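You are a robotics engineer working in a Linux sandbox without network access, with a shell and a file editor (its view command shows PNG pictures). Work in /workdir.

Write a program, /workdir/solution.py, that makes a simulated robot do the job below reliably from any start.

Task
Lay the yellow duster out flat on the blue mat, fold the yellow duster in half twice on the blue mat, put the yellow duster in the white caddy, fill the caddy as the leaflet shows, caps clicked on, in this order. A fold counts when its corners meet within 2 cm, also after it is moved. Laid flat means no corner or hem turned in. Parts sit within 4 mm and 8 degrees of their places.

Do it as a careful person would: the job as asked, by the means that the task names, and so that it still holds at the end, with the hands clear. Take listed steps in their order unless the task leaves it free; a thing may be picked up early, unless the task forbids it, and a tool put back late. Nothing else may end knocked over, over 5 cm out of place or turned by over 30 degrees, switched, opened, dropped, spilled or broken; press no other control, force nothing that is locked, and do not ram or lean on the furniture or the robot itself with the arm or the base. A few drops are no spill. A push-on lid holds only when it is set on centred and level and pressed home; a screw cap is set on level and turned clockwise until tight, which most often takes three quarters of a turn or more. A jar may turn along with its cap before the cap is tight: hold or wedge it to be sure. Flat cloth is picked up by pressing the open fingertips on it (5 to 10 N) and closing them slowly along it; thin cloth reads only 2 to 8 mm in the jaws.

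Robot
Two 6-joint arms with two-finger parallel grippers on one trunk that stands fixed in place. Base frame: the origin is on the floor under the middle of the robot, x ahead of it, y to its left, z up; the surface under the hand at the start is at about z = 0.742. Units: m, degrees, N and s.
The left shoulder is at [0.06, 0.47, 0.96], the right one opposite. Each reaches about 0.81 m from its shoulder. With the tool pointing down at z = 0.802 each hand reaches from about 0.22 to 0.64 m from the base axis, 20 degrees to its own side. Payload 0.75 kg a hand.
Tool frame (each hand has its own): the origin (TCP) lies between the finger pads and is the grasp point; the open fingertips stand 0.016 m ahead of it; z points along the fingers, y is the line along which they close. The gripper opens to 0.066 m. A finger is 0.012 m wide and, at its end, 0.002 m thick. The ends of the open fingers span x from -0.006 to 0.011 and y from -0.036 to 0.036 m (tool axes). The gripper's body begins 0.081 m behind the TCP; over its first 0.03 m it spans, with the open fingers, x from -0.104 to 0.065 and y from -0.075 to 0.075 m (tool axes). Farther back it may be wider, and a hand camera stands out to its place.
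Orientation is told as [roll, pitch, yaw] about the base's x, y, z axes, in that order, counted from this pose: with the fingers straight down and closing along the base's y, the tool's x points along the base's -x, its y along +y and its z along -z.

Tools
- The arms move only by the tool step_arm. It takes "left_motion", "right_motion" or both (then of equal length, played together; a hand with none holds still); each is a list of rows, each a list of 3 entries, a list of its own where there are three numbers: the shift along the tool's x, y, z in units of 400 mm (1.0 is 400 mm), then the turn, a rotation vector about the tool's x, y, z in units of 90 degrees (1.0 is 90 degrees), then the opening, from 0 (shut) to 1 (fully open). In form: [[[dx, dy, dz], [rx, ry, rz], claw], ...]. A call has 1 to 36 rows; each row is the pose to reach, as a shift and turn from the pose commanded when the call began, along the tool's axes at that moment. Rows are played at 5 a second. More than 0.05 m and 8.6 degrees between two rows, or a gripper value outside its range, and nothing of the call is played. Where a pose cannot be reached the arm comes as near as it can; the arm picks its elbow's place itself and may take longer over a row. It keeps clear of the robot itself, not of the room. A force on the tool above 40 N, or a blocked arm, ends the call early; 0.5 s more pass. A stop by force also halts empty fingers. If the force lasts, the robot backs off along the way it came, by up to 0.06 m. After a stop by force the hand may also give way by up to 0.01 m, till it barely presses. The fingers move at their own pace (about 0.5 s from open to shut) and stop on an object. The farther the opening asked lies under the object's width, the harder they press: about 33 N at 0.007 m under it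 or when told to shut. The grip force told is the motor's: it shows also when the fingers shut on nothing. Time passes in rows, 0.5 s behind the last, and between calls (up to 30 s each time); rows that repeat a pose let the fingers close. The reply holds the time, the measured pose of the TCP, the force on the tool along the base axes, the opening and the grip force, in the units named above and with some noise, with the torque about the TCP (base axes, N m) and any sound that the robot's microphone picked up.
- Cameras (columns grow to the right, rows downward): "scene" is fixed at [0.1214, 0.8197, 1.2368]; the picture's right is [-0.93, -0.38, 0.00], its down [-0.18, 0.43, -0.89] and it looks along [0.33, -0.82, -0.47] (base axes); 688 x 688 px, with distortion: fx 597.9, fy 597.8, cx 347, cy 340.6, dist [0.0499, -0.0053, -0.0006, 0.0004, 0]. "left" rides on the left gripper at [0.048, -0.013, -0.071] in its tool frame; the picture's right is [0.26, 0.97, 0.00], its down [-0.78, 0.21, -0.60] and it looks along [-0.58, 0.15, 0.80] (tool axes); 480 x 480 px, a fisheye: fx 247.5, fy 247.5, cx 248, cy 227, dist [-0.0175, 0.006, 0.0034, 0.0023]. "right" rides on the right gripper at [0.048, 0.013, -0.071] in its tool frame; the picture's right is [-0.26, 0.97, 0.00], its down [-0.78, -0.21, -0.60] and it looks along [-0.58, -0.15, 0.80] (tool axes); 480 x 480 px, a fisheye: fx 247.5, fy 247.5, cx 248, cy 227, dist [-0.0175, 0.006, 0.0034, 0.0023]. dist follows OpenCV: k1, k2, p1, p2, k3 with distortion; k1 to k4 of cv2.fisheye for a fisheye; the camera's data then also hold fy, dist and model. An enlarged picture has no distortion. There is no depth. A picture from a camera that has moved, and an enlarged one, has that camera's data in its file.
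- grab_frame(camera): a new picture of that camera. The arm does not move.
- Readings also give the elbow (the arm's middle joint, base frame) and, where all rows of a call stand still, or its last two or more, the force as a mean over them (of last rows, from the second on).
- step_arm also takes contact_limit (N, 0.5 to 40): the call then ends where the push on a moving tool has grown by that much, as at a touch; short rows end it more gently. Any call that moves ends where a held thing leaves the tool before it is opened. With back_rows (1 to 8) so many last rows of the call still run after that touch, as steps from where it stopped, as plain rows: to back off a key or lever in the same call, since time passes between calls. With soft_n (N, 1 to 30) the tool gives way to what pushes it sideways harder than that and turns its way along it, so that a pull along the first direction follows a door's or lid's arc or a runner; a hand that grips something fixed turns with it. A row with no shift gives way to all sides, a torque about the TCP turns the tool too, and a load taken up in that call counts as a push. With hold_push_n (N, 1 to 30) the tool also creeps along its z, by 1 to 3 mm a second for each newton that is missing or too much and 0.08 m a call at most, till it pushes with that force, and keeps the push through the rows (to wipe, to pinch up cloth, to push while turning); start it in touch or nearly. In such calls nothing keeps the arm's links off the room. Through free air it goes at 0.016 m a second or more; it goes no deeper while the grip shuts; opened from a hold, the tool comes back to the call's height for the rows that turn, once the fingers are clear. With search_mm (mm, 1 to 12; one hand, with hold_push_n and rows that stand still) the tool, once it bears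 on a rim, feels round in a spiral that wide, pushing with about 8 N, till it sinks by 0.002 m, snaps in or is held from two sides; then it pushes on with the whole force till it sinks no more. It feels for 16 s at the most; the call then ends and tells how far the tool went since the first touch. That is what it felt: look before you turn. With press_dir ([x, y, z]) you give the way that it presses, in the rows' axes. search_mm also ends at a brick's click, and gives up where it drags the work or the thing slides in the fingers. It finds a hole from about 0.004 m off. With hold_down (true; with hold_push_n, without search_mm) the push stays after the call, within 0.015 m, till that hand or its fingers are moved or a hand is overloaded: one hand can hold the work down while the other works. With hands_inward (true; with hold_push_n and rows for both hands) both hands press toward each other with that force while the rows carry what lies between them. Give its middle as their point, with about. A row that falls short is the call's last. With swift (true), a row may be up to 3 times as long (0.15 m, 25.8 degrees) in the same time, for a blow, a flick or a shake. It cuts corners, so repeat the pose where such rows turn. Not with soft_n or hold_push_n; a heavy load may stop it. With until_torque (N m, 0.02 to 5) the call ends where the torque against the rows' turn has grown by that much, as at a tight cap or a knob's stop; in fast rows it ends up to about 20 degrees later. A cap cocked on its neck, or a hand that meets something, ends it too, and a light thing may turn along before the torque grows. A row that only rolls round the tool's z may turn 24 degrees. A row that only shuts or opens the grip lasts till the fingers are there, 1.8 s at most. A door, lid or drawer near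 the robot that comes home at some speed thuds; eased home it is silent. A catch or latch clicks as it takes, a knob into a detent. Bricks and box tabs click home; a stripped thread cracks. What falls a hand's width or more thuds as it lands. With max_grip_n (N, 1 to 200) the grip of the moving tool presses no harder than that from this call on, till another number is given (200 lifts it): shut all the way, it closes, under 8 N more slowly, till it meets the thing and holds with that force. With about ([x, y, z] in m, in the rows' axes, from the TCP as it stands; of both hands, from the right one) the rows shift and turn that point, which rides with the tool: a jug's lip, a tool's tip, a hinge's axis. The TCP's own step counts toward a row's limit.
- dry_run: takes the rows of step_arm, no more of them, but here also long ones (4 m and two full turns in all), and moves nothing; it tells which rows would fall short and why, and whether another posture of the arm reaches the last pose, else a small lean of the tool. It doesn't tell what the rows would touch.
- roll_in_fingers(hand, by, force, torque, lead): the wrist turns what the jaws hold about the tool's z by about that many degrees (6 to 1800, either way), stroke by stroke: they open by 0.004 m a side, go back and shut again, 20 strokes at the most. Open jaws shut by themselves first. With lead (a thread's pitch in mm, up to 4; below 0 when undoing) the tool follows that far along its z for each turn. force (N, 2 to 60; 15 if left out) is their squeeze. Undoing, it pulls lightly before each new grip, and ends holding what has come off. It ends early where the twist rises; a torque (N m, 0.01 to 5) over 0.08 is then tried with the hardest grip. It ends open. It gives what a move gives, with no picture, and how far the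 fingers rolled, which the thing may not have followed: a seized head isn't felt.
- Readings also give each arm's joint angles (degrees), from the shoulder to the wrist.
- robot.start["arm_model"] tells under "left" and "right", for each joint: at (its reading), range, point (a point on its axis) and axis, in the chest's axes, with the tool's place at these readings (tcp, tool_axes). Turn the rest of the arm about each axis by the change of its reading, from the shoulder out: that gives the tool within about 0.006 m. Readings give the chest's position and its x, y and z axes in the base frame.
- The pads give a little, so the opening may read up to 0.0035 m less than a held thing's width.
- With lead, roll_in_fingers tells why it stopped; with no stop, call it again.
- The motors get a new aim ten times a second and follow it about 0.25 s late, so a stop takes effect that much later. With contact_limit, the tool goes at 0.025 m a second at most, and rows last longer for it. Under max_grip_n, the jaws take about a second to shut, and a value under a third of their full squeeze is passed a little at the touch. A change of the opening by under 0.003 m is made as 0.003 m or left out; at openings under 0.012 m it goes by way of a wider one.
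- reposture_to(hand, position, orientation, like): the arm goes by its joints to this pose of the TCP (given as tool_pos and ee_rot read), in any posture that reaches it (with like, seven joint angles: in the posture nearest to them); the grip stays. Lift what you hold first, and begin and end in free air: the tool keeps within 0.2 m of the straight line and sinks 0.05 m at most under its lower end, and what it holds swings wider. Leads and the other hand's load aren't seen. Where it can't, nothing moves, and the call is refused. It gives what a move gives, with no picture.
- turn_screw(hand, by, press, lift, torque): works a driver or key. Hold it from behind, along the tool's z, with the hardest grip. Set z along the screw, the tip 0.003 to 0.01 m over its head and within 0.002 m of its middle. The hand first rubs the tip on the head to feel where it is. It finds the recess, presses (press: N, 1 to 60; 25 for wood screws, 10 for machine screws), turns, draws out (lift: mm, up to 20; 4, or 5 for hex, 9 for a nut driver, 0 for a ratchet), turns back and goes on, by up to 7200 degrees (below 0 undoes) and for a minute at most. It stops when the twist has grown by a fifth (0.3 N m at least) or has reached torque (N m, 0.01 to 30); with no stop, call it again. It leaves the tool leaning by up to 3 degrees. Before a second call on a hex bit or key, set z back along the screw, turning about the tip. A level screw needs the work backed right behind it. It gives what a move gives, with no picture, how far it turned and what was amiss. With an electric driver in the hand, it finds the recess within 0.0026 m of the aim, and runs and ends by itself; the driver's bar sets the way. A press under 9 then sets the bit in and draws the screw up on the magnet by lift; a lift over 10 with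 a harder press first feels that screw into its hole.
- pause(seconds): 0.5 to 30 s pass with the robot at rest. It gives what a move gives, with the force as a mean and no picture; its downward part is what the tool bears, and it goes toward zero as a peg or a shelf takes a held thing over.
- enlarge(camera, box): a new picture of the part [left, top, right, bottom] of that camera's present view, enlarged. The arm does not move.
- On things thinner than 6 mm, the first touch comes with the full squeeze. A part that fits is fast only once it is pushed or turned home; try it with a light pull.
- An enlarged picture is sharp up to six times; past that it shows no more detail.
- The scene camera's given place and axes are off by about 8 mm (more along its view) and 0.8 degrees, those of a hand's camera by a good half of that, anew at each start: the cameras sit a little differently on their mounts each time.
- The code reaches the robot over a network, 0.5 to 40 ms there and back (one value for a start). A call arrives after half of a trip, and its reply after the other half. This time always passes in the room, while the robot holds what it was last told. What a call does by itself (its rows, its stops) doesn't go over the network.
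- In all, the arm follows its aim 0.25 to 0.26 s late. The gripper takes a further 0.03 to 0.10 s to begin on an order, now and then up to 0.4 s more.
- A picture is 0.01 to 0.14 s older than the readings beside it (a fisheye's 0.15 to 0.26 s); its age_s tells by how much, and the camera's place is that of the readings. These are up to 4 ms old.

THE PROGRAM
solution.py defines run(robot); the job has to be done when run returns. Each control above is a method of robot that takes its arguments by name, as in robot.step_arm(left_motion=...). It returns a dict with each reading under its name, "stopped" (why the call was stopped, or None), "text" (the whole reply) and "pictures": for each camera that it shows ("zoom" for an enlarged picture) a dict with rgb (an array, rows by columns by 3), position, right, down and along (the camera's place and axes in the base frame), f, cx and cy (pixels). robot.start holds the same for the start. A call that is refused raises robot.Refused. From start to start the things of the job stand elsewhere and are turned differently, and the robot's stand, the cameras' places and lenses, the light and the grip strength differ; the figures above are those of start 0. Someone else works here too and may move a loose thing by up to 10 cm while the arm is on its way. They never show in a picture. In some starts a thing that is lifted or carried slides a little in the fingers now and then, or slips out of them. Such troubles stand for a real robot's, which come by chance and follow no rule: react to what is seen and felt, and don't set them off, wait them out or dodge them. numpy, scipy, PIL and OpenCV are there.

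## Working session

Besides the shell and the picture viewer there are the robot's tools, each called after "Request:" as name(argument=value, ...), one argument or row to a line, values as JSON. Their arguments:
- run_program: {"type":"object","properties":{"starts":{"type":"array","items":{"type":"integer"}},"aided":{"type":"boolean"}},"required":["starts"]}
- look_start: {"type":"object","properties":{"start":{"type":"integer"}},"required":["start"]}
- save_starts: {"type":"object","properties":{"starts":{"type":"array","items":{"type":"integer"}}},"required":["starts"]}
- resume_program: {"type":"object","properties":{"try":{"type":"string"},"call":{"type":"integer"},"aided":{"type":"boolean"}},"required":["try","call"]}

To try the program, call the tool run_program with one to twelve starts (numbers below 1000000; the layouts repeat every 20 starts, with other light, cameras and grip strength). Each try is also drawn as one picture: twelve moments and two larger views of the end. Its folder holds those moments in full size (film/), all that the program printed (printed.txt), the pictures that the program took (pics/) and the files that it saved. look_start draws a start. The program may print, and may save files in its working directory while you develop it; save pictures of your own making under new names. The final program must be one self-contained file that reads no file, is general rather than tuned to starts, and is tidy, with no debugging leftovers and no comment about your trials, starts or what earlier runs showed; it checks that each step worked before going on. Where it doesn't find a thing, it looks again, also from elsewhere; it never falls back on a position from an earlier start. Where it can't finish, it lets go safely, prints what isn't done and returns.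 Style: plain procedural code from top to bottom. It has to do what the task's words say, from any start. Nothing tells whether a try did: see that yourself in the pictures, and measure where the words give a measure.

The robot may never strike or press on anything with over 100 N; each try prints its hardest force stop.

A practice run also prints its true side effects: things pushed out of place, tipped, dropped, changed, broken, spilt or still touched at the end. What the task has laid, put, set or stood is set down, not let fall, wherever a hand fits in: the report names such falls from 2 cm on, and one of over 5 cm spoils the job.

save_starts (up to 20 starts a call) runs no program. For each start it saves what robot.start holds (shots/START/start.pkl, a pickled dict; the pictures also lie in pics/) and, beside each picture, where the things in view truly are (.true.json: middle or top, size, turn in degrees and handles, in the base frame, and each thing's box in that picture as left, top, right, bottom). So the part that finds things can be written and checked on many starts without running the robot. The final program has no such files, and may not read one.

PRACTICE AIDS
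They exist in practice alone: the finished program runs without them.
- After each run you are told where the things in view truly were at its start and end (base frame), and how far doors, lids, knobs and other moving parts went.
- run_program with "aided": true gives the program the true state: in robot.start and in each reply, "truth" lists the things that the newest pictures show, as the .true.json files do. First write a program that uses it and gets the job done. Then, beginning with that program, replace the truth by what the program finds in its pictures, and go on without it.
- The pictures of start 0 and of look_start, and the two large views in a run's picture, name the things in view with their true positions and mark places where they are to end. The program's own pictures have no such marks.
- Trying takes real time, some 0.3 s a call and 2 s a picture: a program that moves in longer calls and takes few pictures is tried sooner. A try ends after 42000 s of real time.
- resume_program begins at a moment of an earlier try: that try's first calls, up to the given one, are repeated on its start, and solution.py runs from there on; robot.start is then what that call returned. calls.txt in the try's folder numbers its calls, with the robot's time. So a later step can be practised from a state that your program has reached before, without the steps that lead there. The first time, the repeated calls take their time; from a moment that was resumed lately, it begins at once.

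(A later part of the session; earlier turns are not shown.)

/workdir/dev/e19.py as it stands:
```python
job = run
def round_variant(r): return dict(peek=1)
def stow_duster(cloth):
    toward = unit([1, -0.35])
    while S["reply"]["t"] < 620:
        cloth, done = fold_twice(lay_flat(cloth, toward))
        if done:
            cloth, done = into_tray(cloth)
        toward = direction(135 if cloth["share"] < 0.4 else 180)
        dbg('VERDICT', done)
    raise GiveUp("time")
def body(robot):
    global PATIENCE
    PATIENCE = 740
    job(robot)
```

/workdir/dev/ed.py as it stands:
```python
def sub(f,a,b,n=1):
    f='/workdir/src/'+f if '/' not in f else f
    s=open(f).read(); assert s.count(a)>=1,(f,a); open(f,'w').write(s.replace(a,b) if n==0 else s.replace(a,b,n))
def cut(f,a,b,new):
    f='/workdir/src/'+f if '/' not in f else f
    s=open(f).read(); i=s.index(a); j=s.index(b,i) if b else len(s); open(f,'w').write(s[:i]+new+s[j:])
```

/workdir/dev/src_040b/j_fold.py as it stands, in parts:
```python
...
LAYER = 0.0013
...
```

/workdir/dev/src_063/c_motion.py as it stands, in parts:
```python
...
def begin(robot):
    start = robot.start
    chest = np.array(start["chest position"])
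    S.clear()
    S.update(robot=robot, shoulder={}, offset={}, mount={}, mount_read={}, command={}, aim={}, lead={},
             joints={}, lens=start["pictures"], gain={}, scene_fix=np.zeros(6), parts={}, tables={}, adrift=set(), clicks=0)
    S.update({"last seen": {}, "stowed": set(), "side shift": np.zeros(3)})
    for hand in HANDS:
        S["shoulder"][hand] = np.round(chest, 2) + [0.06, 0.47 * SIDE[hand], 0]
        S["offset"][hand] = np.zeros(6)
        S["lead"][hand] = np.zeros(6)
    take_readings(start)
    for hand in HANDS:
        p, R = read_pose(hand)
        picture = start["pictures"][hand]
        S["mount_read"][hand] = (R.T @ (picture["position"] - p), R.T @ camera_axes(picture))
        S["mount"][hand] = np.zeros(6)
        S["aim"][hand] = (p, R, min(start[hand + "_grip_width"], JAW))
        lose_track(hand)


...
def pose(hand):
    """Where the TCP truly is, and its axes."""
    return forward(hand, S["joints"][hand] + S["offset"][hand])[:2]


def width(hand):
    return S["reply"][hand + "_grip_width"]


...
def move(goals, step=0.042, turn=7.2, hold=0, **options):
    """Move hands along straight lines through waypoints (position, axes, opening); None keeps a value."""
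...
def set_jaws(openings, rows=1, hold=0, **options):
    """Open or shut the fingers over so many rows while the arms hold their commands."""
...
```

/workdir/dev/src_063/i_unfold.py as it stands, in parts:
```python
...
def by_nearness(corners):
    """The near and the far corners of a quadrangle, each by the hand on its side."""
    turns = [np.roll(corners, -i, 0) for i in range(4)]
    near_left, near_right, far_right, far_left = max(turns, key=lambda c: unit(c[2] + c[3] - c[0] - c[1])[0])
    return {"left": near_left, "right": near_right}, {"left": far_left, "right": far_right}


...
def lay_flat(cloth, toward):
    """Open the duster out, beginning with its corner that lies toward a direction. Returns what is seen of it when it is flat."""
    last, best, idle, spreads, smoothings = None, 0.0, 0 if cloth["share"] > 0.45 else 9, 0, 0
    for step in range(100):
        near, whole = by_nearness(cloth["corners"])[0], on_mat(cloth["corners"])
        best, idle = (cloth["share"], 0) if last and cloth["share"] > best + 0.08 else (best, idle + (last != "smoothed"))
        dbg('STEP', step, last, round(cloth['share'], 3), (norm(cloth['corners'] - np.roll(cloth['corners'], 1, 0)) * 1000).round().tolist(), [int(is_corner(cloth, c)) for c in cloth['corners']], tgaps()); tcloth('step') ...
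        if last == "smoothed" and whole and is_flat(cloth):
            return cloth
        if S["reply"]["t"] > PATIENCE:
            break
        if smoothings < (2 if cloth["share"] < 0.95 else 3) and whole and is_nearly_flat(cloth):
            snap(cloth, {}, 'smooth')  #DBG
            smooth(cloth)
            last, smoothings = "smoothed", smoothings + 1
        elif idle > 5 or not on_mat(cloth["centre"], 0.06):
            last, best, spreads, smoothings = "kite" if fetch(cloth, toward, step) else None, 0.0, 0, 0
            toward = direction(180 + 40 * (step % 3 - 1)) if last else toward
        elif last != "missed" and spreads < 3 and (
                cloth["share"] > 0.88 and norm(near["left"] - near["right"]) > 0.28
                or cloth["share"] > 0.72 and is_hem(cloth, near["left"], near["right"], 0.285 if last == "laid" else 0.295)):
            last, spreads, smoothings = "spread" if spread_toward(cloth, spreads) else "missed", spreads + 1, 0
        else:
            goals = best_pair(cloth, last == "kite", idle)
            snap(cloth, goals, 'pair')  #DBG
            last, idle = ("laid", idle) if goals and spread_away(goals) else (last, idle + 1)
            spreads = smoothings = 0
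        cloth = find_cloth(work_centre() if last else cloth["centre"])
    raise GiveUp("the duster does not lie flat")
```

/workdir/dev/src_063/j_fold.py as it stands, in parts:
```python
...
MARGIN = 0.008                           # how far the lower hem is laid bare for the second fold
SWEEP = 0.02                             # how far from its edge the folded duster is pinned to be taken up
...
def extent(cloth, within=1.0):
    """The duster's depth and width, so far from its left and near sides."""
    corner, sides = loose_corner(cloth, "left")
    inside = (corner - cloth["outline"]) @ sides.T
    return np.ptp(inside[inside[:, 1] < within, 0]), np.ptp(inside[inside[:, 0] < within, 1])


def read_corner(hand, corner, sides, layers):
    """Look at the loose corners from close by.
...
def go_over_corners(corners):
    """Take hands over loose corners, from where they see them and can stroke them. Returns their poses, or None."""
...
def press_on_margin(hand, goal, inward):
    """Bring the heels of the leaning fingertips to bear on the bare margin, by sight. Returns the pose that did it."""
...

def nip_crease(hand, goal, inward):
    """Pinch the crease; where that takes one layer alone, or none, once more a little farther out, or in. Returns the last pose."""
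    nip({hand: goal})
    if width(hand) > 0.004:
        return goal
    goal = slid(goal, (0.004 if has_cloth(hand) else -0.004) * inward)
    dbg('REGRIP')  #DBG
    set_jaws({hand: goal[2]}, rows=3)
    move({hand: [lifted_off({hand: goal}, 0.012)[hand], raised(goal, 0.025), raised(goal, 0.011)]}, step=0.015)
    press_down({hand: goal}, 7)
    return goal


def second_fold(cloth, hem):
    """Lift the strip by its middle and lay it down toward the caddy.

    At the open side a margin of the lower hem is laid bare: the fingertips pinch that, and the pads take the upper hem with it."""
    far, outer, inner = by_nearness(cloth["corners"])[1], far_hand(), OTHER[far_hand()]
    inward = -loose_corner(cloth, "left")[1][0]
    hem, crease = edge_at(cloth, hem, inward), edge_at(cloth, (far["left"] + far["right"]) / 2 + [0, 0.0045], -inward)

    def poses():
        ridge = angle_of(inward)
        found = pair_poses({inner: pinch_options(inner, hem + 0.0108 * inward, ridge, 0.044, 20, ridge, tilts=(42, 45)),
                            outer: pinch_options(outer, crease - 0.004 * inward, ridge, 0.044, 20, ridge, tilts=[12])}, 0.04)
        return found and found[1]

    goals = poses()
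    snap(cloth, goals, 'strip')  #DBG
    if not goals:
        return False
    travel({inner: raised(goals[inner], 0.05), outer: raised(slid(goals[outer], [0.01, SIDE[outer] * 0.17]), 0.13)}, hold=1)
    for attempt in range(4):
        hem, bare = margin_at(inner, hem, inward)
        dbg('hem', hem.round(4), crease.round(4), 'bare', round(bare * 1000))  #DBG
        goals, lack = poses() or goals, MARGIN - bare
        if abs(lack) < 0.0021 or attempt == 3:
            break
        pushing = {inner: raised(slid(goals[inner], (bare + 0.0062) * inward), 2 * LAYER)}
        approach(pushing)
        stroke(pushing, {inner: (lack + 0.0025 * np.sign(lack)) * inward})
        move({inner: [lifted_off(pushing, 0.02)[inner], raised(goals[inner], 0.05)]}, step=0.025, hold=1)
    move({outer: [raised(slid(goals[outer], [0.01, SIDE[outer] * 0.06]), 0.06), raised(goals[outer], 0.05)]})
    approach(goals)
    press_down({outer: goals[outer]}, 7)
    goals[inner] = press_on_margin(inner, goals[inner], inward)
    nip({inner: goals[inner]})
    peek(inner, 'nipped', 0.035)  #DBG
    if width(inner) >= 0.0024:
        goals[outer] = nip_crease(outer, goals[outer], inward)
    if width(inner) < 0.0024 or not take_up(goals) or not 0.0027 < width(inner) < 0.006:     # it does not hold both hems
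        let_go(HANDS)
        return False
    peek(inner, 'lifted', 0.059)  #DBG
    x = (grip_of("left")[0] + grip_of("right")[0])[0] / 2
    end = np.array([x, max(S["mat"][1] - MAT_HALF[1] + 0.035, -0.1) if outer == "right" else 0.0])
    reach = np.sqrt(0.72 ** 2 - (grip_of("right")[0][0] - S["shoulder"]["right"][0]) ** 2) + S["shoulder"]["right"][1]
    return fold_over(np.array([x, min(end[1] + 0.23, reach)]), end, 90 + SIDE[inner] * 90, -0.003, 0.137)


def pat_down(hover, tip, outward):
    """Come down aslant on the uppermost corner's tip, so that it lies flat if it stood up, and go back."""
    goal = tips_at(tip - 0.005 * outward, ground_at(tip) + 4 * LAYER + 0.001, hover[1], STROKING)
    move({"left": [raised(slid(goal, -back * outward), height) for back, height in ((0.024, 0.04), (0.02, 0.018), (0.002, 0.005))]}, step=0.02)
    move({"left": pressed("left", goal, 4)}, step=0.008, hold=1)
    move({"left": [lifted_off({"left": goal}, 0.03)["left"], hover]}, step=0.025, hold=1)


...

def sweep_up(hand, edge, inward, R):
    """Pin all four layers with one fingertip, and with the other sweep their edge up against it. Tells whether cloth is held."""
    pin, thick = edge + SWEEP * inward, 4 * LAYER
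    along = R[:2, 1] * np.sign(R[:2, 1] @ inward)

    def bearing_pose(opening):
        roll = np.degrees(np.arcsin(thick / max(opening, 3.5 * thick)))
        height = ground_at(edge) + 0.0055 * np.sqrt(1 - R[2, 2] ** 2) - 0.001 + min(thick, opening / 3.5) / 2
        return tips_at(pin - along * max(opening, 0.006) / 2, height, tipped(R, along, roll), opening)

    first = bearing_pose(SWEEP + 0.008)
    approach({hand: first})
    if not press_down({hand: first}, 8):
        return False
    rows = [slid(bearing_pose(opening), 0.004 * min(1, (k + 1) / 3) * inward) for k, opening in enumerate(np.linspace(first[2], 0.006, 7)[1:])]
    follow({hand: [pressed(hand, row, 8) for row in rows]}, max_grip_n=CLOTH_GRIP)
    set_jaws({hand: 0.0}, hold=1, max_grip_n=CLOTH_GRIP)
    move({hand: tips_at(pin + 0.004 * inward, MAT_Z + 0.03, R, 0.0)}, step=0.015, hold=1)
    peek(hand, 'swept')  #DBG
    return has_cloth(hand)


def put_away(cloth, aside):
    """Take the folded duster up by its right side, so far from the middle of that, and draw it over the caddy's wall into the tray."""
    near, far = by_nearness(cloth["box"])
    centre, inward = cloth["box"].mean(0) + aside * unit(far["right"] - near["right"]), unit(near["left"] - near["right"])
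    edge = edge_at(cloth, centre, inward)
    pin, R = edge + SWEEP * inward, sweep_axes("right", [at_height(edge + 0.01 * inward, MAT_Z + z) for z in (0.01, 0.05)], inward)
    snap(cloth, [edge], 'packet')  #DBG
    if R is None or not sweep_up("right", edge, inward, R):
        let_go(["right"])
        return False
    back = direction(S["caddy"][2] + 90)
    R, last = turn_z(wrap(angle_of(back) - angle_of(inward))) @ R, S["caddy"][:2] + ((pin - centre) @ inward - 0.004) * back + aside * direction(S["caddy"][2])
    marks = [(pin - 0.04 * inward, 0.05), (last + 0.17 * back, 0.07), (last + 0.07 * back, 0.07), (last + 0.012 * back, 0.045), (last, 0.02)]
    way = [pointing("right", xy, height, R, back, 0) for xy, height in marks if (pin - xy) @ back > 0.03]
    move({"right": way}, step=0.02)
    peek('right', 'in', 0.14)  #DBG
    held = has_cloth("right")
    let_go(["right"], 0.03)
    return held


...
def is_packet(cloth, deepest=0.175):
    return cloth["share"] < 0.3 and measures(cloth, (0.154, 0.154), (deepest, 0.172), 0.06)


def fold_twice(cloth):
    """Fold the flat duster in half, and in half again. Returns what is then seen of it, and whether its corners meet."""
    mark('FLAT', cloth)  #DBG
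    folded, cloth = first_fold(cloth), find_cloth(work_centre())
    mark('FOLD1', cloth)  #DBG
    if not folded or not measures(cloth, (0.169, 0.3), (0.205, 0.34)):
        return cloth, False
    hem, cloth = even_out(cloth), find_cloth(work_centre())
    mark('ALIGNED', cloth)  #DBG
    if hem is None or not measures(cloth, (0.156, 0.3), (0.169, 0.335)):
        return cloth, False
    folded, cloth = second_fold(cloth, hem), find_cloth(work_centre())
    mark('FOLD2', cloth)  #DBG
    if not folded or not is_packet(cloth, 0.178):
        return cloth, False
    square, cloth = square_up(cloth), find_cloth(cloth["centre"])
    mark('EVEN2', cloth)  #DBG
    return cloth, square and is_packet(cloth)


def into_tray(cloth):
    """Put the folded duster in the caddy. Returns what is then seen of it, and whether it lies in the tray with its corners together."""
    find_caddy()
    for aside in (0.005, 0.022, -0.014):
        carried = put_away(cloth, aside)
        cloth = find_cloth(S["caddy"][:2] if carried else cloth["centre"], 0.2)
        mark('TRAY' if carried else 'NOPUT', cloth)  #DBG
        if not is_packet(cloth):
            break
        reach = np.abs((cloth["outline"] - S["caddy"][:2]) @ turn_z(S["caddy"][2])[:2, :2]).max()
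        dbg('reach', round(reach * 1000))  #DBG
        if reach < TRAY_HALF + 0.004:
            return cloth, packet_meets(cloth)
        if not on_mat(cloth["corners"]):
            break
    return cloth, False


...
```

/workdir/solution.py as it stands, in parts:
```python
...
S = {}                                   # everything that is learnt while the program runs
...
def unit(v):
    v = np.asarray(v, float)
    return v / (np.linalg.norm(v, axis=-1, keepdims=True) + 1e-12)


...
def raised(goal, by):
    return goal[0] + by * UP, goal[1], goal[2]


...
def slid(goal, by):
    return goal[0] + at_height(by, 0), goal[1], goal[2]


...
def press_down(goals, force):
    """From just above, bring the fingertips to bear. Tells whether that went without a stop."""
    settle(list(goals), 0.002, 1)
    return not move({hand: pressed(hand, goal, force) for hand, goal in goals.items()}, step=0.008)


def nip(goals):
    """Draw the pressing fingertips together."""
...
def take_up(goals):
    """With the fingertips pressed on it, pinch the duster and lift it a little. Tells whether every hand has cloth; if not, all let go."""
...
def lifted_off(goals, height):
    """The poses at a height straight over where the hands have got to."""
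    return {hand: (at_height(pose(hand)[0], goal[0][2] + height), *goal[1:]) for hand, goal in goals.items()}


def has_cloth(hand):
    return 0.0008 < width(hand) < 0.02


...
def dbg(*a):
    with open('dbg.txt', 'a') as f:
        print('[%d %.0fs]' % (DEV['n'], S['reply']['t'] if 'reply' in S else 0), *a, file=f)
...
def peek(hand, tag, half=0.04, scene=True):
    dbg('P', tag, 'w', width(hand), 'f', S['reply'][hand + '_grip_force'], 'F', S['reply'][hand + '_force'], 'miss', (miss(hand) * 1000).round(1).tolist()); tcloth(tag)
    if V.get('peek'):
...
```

```bash
cd /workdir; cat src/f_clear.py; sed -n 1,162p src/b_kin.py
```

```text
# ---------------------------------------------------------------- keeping clear

# The parts are round. Their shapes as (height, radius), and their colours with the heights between which these show (mm).
SHAPES = {"bottle": [(0, 15.7), (20, 15.7), (60, 15.7), (74, 15.7), (75, 15), (75, 10), (88, 10), (92, 7), (92, 6), (101, 6)],
          "tube": [(0, 12.7), (22, 12.7), (58, 12.7), (71, 12.7), (72, 12), (72, 9.6), (78.5, 9.6), (82, 8.3)],
          "brush": [(0, 8.6), (25, 8.6), (45, 8.6), (45, 7.5), (56, 7.5), (76, 10.7), (86, 7)],
          "blower": [(0, 20.7), (25, 20.7), (25, 15), (38, 20.8), (48, 21.9), (56, 21.3), (70, 17), (78, 11), (83, 4.5), (115, 1.7)],
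          "bottle cap": [(0, 13.3), (29.4, 13.3), (30, 12.7)],
          "tube cap": [(0, 13.3), (14.6, 13.3), (15.2, 12.7)]}
COLOURS = {"bottle": ("teal", (0, 20), (60, 75)), "tube": ("orange", (0, 22), (58, 82)), "brush": ("red", (0, 45)),
           "blower": ("red", (25, 83)), "bottle cap": ("teal", (0, 30)), "tube cap": ("orange", (0, 16))}
PARTS = {name: (max(r for _, r in shape) / 1000, shape[-1][0] / 1000) for name, shape in SHAPES.items()}      # radius and height


def part_balls(name, place):
    radius, height = PARTS[name]
    return np.array([[*(place[0] + z * place[1]), radius + 0.002] for z in np.arange(height - 0.6 * radius, 0, -radius)])


def fixed_balls():
    """Balls along the edge of the robot's own platform, and over the face of the leaflet behind the mat."""
    x, y = S["mat"][0] + MAT_HALF[0], S["mat"][1]
    return np.array([[0.13, across, 0.80, 0.045] for across in np.arange(-0.6, 0.61, 0.04)]
                    + [[x + 0.045 + 0.55 * z, y + across, TABLE_Z + z, 0.025] for across in np.arange(-0.16, 0.161, 0.04) for z in np.arange(0, 0.2, 0.035)])


def obstacles():
    """Balls that fill out what is fixed, the parts and the caddy's walls."""
    balls = [fixed_balls()] + [part_balls(name, place) for name, place in S["parts"].items()]
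    if "caddy" in S:
        rim = caddy_point([[-0.102, 0.102], [0.165, 0.102], [0.165, -0.102], [-0.102, -0.102], [-0.102, 0.102]])
        balls.append([[p[0], p[1], 0.759, 0.012] for a, b in zip(rim, rim[1:]) for p in np.linspace(a, b, 16)])
    return np.vstack(balls)


def caddy_point(local):
    """From the caddy's own plan, whose origin is the middle of the tray, to the base frame."""
    return S["caddy"][:2] + np.asarray(local, float) @ turn_z(S["caddy"][2])[:2, :2].T


def room_gap(goal):
    return gap(hand_balls(*goal), obstacles())


def way_gap(ways):
    """The least gap between the two arms as they follow equally long lists of waypoints from where they are."""
    ways = {hand: [S["aim"][hand]] + ways.get(hand, []) for hand in HANDS}
    legs = max(len(way) for way in ways.values()) - 1
    ways = {hand: way + [way[-1]] * (legs + 1 - len(way)) for hand, way in ways.items()}
    return min(arms_gap(*[blend(ways[hand][i], ways[hand][i + 1], t) for hand in HANDS])
               for i in range(legs) for t in (0.2, 0.4, 0.6, 0.8, 1.0))


def raised(goal, by):
    return goal[0] + by * UP, goal[1], goal[2]


def pulled_in(hand, p, R, margin=0.01):
    """The nearest point to p, toward the shoulder, that the hand reaches with these axes."""
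    for _ in range(60):
        if norm(p - 0.2 * R[:, 2] - S["shoulder"][hand]) < ARM_SPAN - margin:
            break
        p = p - 0.005 * at_height(direction(bearing(hand, p)), 0)
    return p


def glide(hand, start, end):
    """Waypoints from one pose to another along which the joints move evenly, so that the wrist never straightens and flips."""
    a, b = inverse(hand, *start[:2]), inverse(hand, *end[:2])
    points = []
    for t in (0.25, 0.5, 0.75):
        straight = blend(start, end, t)
        p, R = forward(hand, a + t * (b - a))[:2]
        points.append(straight if reachable(hand, *straight[:2]) else (at_height(p, max(p[2], straight[0][2])), R, straight[2]))
    return points + [end]


def travel(goals, hold=0):
    """Take hands to a pose, or a list of them, by way of a height that clears the table's things, and clear of each other."""
    def way(hand, back):
        rest = goals[hand] if isinstance(goals[hand], list) else [goals[hand]]
        points = []
        for p, R, opening in (S["aim"][hand], rest[0]):
            p = at_height(p, max(p[2], 0.895)) - back * at_height(direction(bearing(hand, p)), 0)
            while inverse(hand, p, R)[4] < np.radians(10) and p[2] < 1.1:
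                p = p + 0.01 * UP
            points.append((pulled_in(hand, p, R, 0), R, opening))
        return points[:1] + glide(hand, *points) + rest

    for attempt in range(2):
        for hand in S["adrift"] & set(goals):
            move({hand: way(hand, 0)[0]})
            find_track(hand)
        for back in (0.0, 0.06, 0.12, 0.18):
            ways = {hand: way(hand, back) for hand in goals}
            if way_gap(ways) > 0.012:
                break
        if not move(ways, hold=hold):
            return
# ---------------------------------------------------------------- geometry and kinematics

DOWN = np.diag([-1.0, 1.0, -1.0])
FLANGE = np.array([[0.0, 0.0, 1.0], [0.0, 1.0, 0.0], [-1.0, 0.0, 0.0]])
SOFTNESS = np.radians([0, 0.15, 0.165, 0, 0.5, 0])      # how far the joints that bear weight give to a newton metre
ARM_SPAN = 0.592                         # farthest shoulder-to-wrist distance that is used


def rotvec(v):
    return cv2.Rodrigues(np.asarray(v, float))[0]


def rotlog(R):
    return Rotation.from_matrix(R).as_rotvec()


def turn_z(deg):
    return rotvec([0, 0, np.radians(deg)])


def unit(v):
    v = np.asarray(v, float)
    return v / (np.linalg.norm(v, axis=-1, keepdims=True) + 1e-12)


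def norm(v):
    return np.linalg.norm(v, axis=-1)


def wrap(deg, period=360):
    return (deg + period / 2) % period - period / 2


def angle_of(v):
    return np.degrees(np.arctan2(v[1], v[0]))


def direction(deg):
    return np.array([np.cos(np.radians(deg)), np.sin(np.radians(deg))])


def at_height(xy, z):
    return np.array([xy[0], xy[1], z])


def facing(heading, tilt=0.0, twist=0.0):
    """Tool axes with the fingers leaning by tilt toward heading; without twist they close level, across it."""
    return turn_z(heading) @ rotvec([0, -np.radians(tilt), 0]) @ turn_z(twist) @ DOWN


def bearing(hand, p):
    return angle_of(np.asarray(p)[:2] - S["shoulder"][hand][:2])


def forward(hand, q):
    """TCP, tool axes and the joints' axes and points for six joint angles (radians)."""
    s = -SIDE[hand]
    shoulder = S["shoulder"][hand]
    R1 = rotvec([0, 0, s * q[0]])
    R2 = R1 @ rotvec([0, q[1], 0])
    R3 = R2 @ rotvec([0, q[2] - np.pi / 2, 0])
    R5 = R3 @ rotvec([s * q[3], 0, 0]) @ rotvec([0, q[4], 0])
    elbow = shoulder + R2 @ [0.06, 0, 0.3]
    wrist = elbow + 0.3 * R3[:, 0]
    R = R5 @ rotvec([s * q[5], 0, 0]) @ FLANGE
    return wrist + 0.2 * R[:, 2], R, (R1[:, 1], R5[:, 1], elbow, wrist)


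def inverse(hand, p, R, near=None):
    """Joint angles (radians) for a tool pose, in the wrist posture nearest to near."""
    s = -SIDE[hand]
    w = p - 0.2 * R[:, 2] - S["shoulder"][hand]
    yaw, out, d = np.arctan2(w[1], w[0]), np.hypot(w[0], w[1]), norm(w)
    upper, lower, crank = np.hypot(0.06, 0.3), 0.3, np.arctan2(0.06, 0.3)
    at_shoulder = np.arccos(np.clip((upper ** 2 + d ** 2 - lower ** 2) / (2 * upper * d), -1, 1))
    at_elbow = np.arccos(np.clip((upper ** 2 + lower ** 2 - d ** 2) / (2 * upper * lower), -1, 1))
    q2, q3 = np.arctan2(out, w[2]) - at_shoulder - crank, np.pi - at_elbow + crank
    M = (rotvec([0, 0, yaw]) @ rotvec([0, q2 + q3 - np.pi / 2, 0])).T @ R @ FLANGE.T
    roll, pitch = np.arctan2(M[1, 0], -M[2, 0]), np.arccos(np.clip(M[0, 0], -1, 1))
    twist = np.arctan2(M[0, 1], M[0, 2])
    both = wrap(np.array([[s * yaw, q2, q3, s * roll, pitch, s * twist],
                          [s * yaw, q2, q3, s * roll + np.pi, -pitch, s * twist + np.pi]]), 2 * np.pi)
    return both[np.argmin(np.abs(both[:, 3] - (0 if near is None else near[3])))]


def reachable(hand, p, R, margin=0.0):
    d = norm(p - 0.2 * R[:, 2] - S["shoulder"][hand])
    q = np.degrees(inverse(hand, p, R))
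    return (0.16 < d < ARM_SPAN - margin and q[1] - np.degrees(S["offset"][hand][1]) < 69 - 200 * margin
            and 8 < q[4] < 120 and abs(q[5]) < 165 and abs(q[3]) < 80)


def least_tilt(hand, points, heading, most=45, margin=0.012, least=0):
    """The smallest lean toward heading with which the hand reaches all the points, or None."""
    for tilt in np.arange(least, most + 0.1, 2.5):
        if all(reachable(hand, p, facing(heading, tilt), margin) for p in points):
            return tilt
    return None


def pressed(hand, goal, force):
    """The pose to aim at so that the soft arm bears straight down on goal with a force."""
    q = inverse(hand, *goal[:2])
    p, _, (hinge, wrist_hinge, elbow, wrist) = forward(hand, q)
    for joint, axis, point in ((1, hinge, S["shoulder"][hand]), (2, hinge, elbow), (4, wrist_hinge, wrist)):
        q[joint] -= force * SOFTNESS[joint] * np.cross(axis, p - point)[2]
    return (*forward(hand, q)[:2], goal[2])


def sag(hand, q):
    """How far gravity pulls each joint off its command (radians)."""
    p, R, (hinge, wrist_hinge, elbow, wrist) = forward(hand, q)
    shoulder = S["shoulder"][hand]
    loads = [(7.8, (shoulder + elbow) / 2), (6.9, (elbow + wrist) / 2), (8.8, wrist + 0.07 * R[:, 2] - 0.01 * R[:, 0])]

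    def torque(axis, point, first):
        return sum(w * (axis[1] * (c - point)[0] - axis[0] * (c - point)[1]) for w, c in loads[first:])

    return SOFTNESS * [0, torque(hinge, shoulder, 0), torque(hinge, elbow, 1), 0, torque(wrist_hinge, wrist, 2), 0]


def hand_balls(p, R, opening):
    """Balls (x, y, z, radius) that fill out a hand."""
    half = opening / 2
    local = np.array([[0.002, half + 0.003, 0.008, 0.009], [0.002, half + 0.009, -0.012, 0.014], [0.0, half + 0.016, -0.036, 0.021],
                      [0.0, half + 0.018, -0.064, 0.024], [0.0, 0.05, -0.10, 0.032]])
    local = np.vstack([local, local * [1, -1, 1, 1],
                       [[0.05, 0, -0.082, 0.026], [0, 0, -0.105, 0.04], [0, 0, -0.15, 0.04], [0, 0, -0.2, 0.04],
                        [-0.05, 0, -0.135, 0.025], [-0.088, 0, -0.122, 0.036]]])
    return np.c_[p + local[:, :3] @ R.T, local[:, 3]]


def finger_points(p, R, opening):
    """Points along the edges of the slim ends of the two fingers."""
    tip = np.array([[0.008, 0, 0.016], [0.008, 0.003, 0.016], [-0.004, 0, 0.016], [-0.004, 0.003, 0.016]])
    knee = np.array([[0.012, 0, -0.014], [0.012, 0.023, -0.014], [-0.015, 0, -0.014], [-0.015, 0.012, -0.014]])
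    finger = np.linspace(tip, knee, 6).reshape(-1, 3) + [0, opening / 2, 0]
    return p + np.vstack([finger, finger * [1, -1, 1]]) @ R.T


def fine_balls(p, R, opening):
    """Like hand_balls, with the ends of the fingers traced closely."""
    points, balls = finger_points(p, R, opening), hand_balls(p, R, opening)
    return np.vstack([np.c_[points, np.zeros(len(points))], balls[balls[:, 3] > 0.02]])


def arm_balls(hand, p, R, opening):
    elbow, wrist = forward(hand, inverse(hand, p, R))[2][2:]
    return np.vstack([hand_balls(p, R, opening), np.c_[np.linspace(elbow, wrist, 7), np.full(7, 0.04)]])


def gap(balls, others):
    """The least distance between two sets of balls."""
    if not len(others):
        return 1.0
    return (norm(balls[:, None, :3] - others[None, :, :3]) - balls[:, None, 3] - others[None, :, 3]).min()


def arms_gap(left, right):
    return gap(arm_balls("left", *left), arm_balls("right", *right))
```

```bash
cd /workdir; PYTHONPATH=dev python3 - <<'E'
from ed import *
cut('j_fold.py','def nip_crease','def second_fold','''def press_anew(hand, goal):
    """Lift the fingertips off, and bring them to bear at a pose close by."""
    move({hand: [(pose(hand)[0] - 0.016 * goal[1][:, 2],), raised(goal, 0.025), raised(goal, 0.011)]}, step=0.015)
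    press_down({hand: goal}, 7)


def nip_hems(hand, goal, inward):
    """Pinch the margin; where the pads miss the upper hem, leave the ridge standing and pinch it farther in. Returns the last pose."""
    nip({hand: goal})
    for _ in range(2):
        if width(hand) > 0.0027:
            break
        dbg('REBITE'); peek(hand, 'single', 0.035)  #DBG
        goal = slid(goal, (0.008 if has_cloth(hand) else 0.003) * inward)
        move(lifted_off({hand: (*goal[:2], 0.0)}, 0.006), step=0.01)
        set_jaws({hand: 0.014})
        press_anew(hand, goal)
        nip({hand: goal})
    return goal


def nip_crease(hand, goal, inward):
    """Pinch the crease; where that takes one layer alone, or none, press it flat and set out for a pinch a little farther out, or in."""
    nip({hand: goal})
    if width(hand) > 0.004:
        return goal
    goal = slid(goal, (0.004 if has_cloth(hand) else -0.004) * inward)
    dbg('REGRIP')  #DBG
    set_jaws({hand: goal[2]}, rows=3)
    press_anew(hand, goal)
    return goal


''')
sub('j_fold.py','/ 2 + [0, 0.0045], -inward)','/ 2 + [0, S["crease aside"]], -inward)')
sub('j_fold.py','''        goals, lack = poses() or goals, MARGIN - bare
''','''        if bare > 0.022:
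            return False
        goals, lack = poses() or goals, MARGIN - bare
''')
sub('j_fold.py','''    goals[inner] = press_on_margin(inner, goals[inner], inward)
    nip({inner: goals[inner]})
    peek(inner, 'nipped', 0.035)  #DBG
    if width(inner) >= 0.0024:
        goals[outer] = nip_crease(outer, goals[outer], inward)
    if width(inner) < 0.0024 or not take_up(goals) or not 0.0027 < width(inner) < 0.006:     # it does not hold both hems
''','''    goals[inner] = nip_hems(inner, press_on_margin(inner, goals[inner], inward), inward)
    peek(inner, 'nipped', 0.035)  #DBG
    if width(inner) > 0.0027:
        goals[outer] = nip_crease(outer, goals[outer], inward)
    if width(inner) <= 0.0027 or not take_up(goals) or not 0.0026 < width(inner) < 0.008:     # it does not hold both hems
''')
sub('j_fold.py','def pat_down','''def learn_skew(cloth):
    """A second fold that runs askew deepens the loose end. See which half stands out there, and shift the next pinch against it."""
    excess, (near, far) = extent(cloth, 0.06)[0] - 0.161, by_nearness(cloth["box"])
    sides = np.array([unit(far["left"] - near["left"]), unit(far["left"] - far["right"])])
    if 0.005 < excess < 0.035 and go_over_corners({"left": (far["left"], sides)}):
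        top, rim, _ = read_corner("left", far["left"], sides, 4)
        if top is not None:
            S["crease aside"] += 0.33 * excess * (1 if sides[0] @ (rim - top) > 0.45 * excess else -1)
        dbg('SKEW', round(excess * 1000), top is not None and round(sides[0] @ (rim - top) * 1000), round(S["crease aside"] * 1000, 1))  #DBG


def pat_down''')
sub('j_fold.py','''    if not folded or not is_packet(cloth, 0.178):
''','''    if folded and cloth["share"] < 0.31:
        learn_skew(cloth)
    if not folded or not is_packet(cloth, 0.178):
''')
sub('j_fold.py','def sweep_up(hand, edge, inward, R):','def sweep_up(hand, edge, inward, R, thick):')
sub('j_fold.py','pin, thick = edge + SWEEP * inward, 4 * LAYER','pin = edge + SWEEP * inward')
sub('j_fold.py','def put_away(cloth, aside):','def put_away(cloth, aside, thick):')
sub('j_fold.py','sweep_up("right", edge, inward, R):','sweep_up("right", edge, inward, R, thick):')
sub('j_fold.py','''    for aside in (0.005, 0.022, -0.014):
        carried = put_away(cloth, aside)''','''    for aside, layers in ((0.005, 4), (0.012, 2), (-0.004, 2)):
        carried = put_away(cloth, aside, layers * LAYER)''')
sub('c_motion.py','"side shift": np.zeros(3)}','"side shift": np.zeros(3), "crease aside": 0.003}')
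sub('i_unfold.py','if smoothings < (2 if cloth["share"] < 0.95 else 3) and whole','if smoothings < 2 and whole')
sub('i_unfold.py','last, smoothings = "smoothed", smoothings + 1','last, spreads, smoothings = "smoothed", spreads + 0.5, smoothings + 1')
E
python3 build.py dev/e19.py; python3 dev/lint.py solution.py; python3 dev/stat36.py '063_*' | cut -c1-220 | head -50
```

```text
26 ok 22
time [124.6  150.5  195.   283.75 415.3  564.5 ] 290.90909090909093
063 5601 OK 193 19 K32 a55 a78 a83 a80 t99 s99
063 5601 OK 260 29 K30 a62 a36 K25 K25 K25 K25 K35 K35 a84 t98 s99 s99
063 5602 OK 170 18 K39 a49 a79 a90 t99 s99
063 5602 OK 197 49 a83 t97 s99 s99 s99 t98 s99
063 5602 OK 107 46 a75 a90 t97 s99
063 5603 OK 355 19 K36 a60 a75 t92 t96 s99 s99 s99 t96 s99 s99 s99
063 5603 OK 88 51 a83 t98 s99
063 5605 OK 139 21 K40 a47 a86 t97 s99
063 5605 OK 123 46 a81 t98 s99 s99
063 5605 -- 247 26 K29 a40 a40 a40 a40 38 K35 a37 a38 a57 a73
063 5609 OK 669 20 K35 a51 a78 a79 t97 s99 s99 s99 t96 s99 s99 s99 t98 s99 s99 s99 a83 t90 s90 s91 t88 a90 s99
063 5612 OK 290 25 K40 a45 a78 t93 s95 s97 s97 t91 s99
063 5612 -- 305 25 K27 a39 a40 a40 a39 a76 t88 t91 s93 t92 s89
063 5618 OK 152 18 K37 a54 a82 t97 s99
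063 5618 OK 172 55 K41 a60 a77 t96 s99 s99
063 5618 -- 170 27 K29 a38 a28 K29 a46 a52
063 5621 OK 422 19 K39 a50 a86 t99 s99 s99 s99 t95 s99 s99 s99 t87 a88 t99 s99 s99
063 5621 OK 174 47 a62 a91 s92 s93 t99 s99
063 5622 OK 291 19 K40 a60 a86 t97 s99 s99 s99 m96 s99 s99
063 5622 -- 326 27 K38 a51 a51 a68 a72 a71 a83 a81 a78 a79 t98
063 5625 OK 572 21 K35 a43 a75 a74 a89 t94 s99 s99 s99 t93 s97 s98 s96 t93 s94 s97 s98 a89 t97 s99
063 5632 OK 212 26 K29 a56 a82 m47 a80 t98 s99
063 5632 OK 265 26 K32 a37 a42 K39 a39 a87 m85 a80 t99 s99
063 5638 OK 148 19 K35 a40 a78 t96 s99
063 5638 OK 150 49 a84 m82 a76 t97 s99
063 5638 OK 203 28 K28 a58 a68 a85 t97 s98 s99
```

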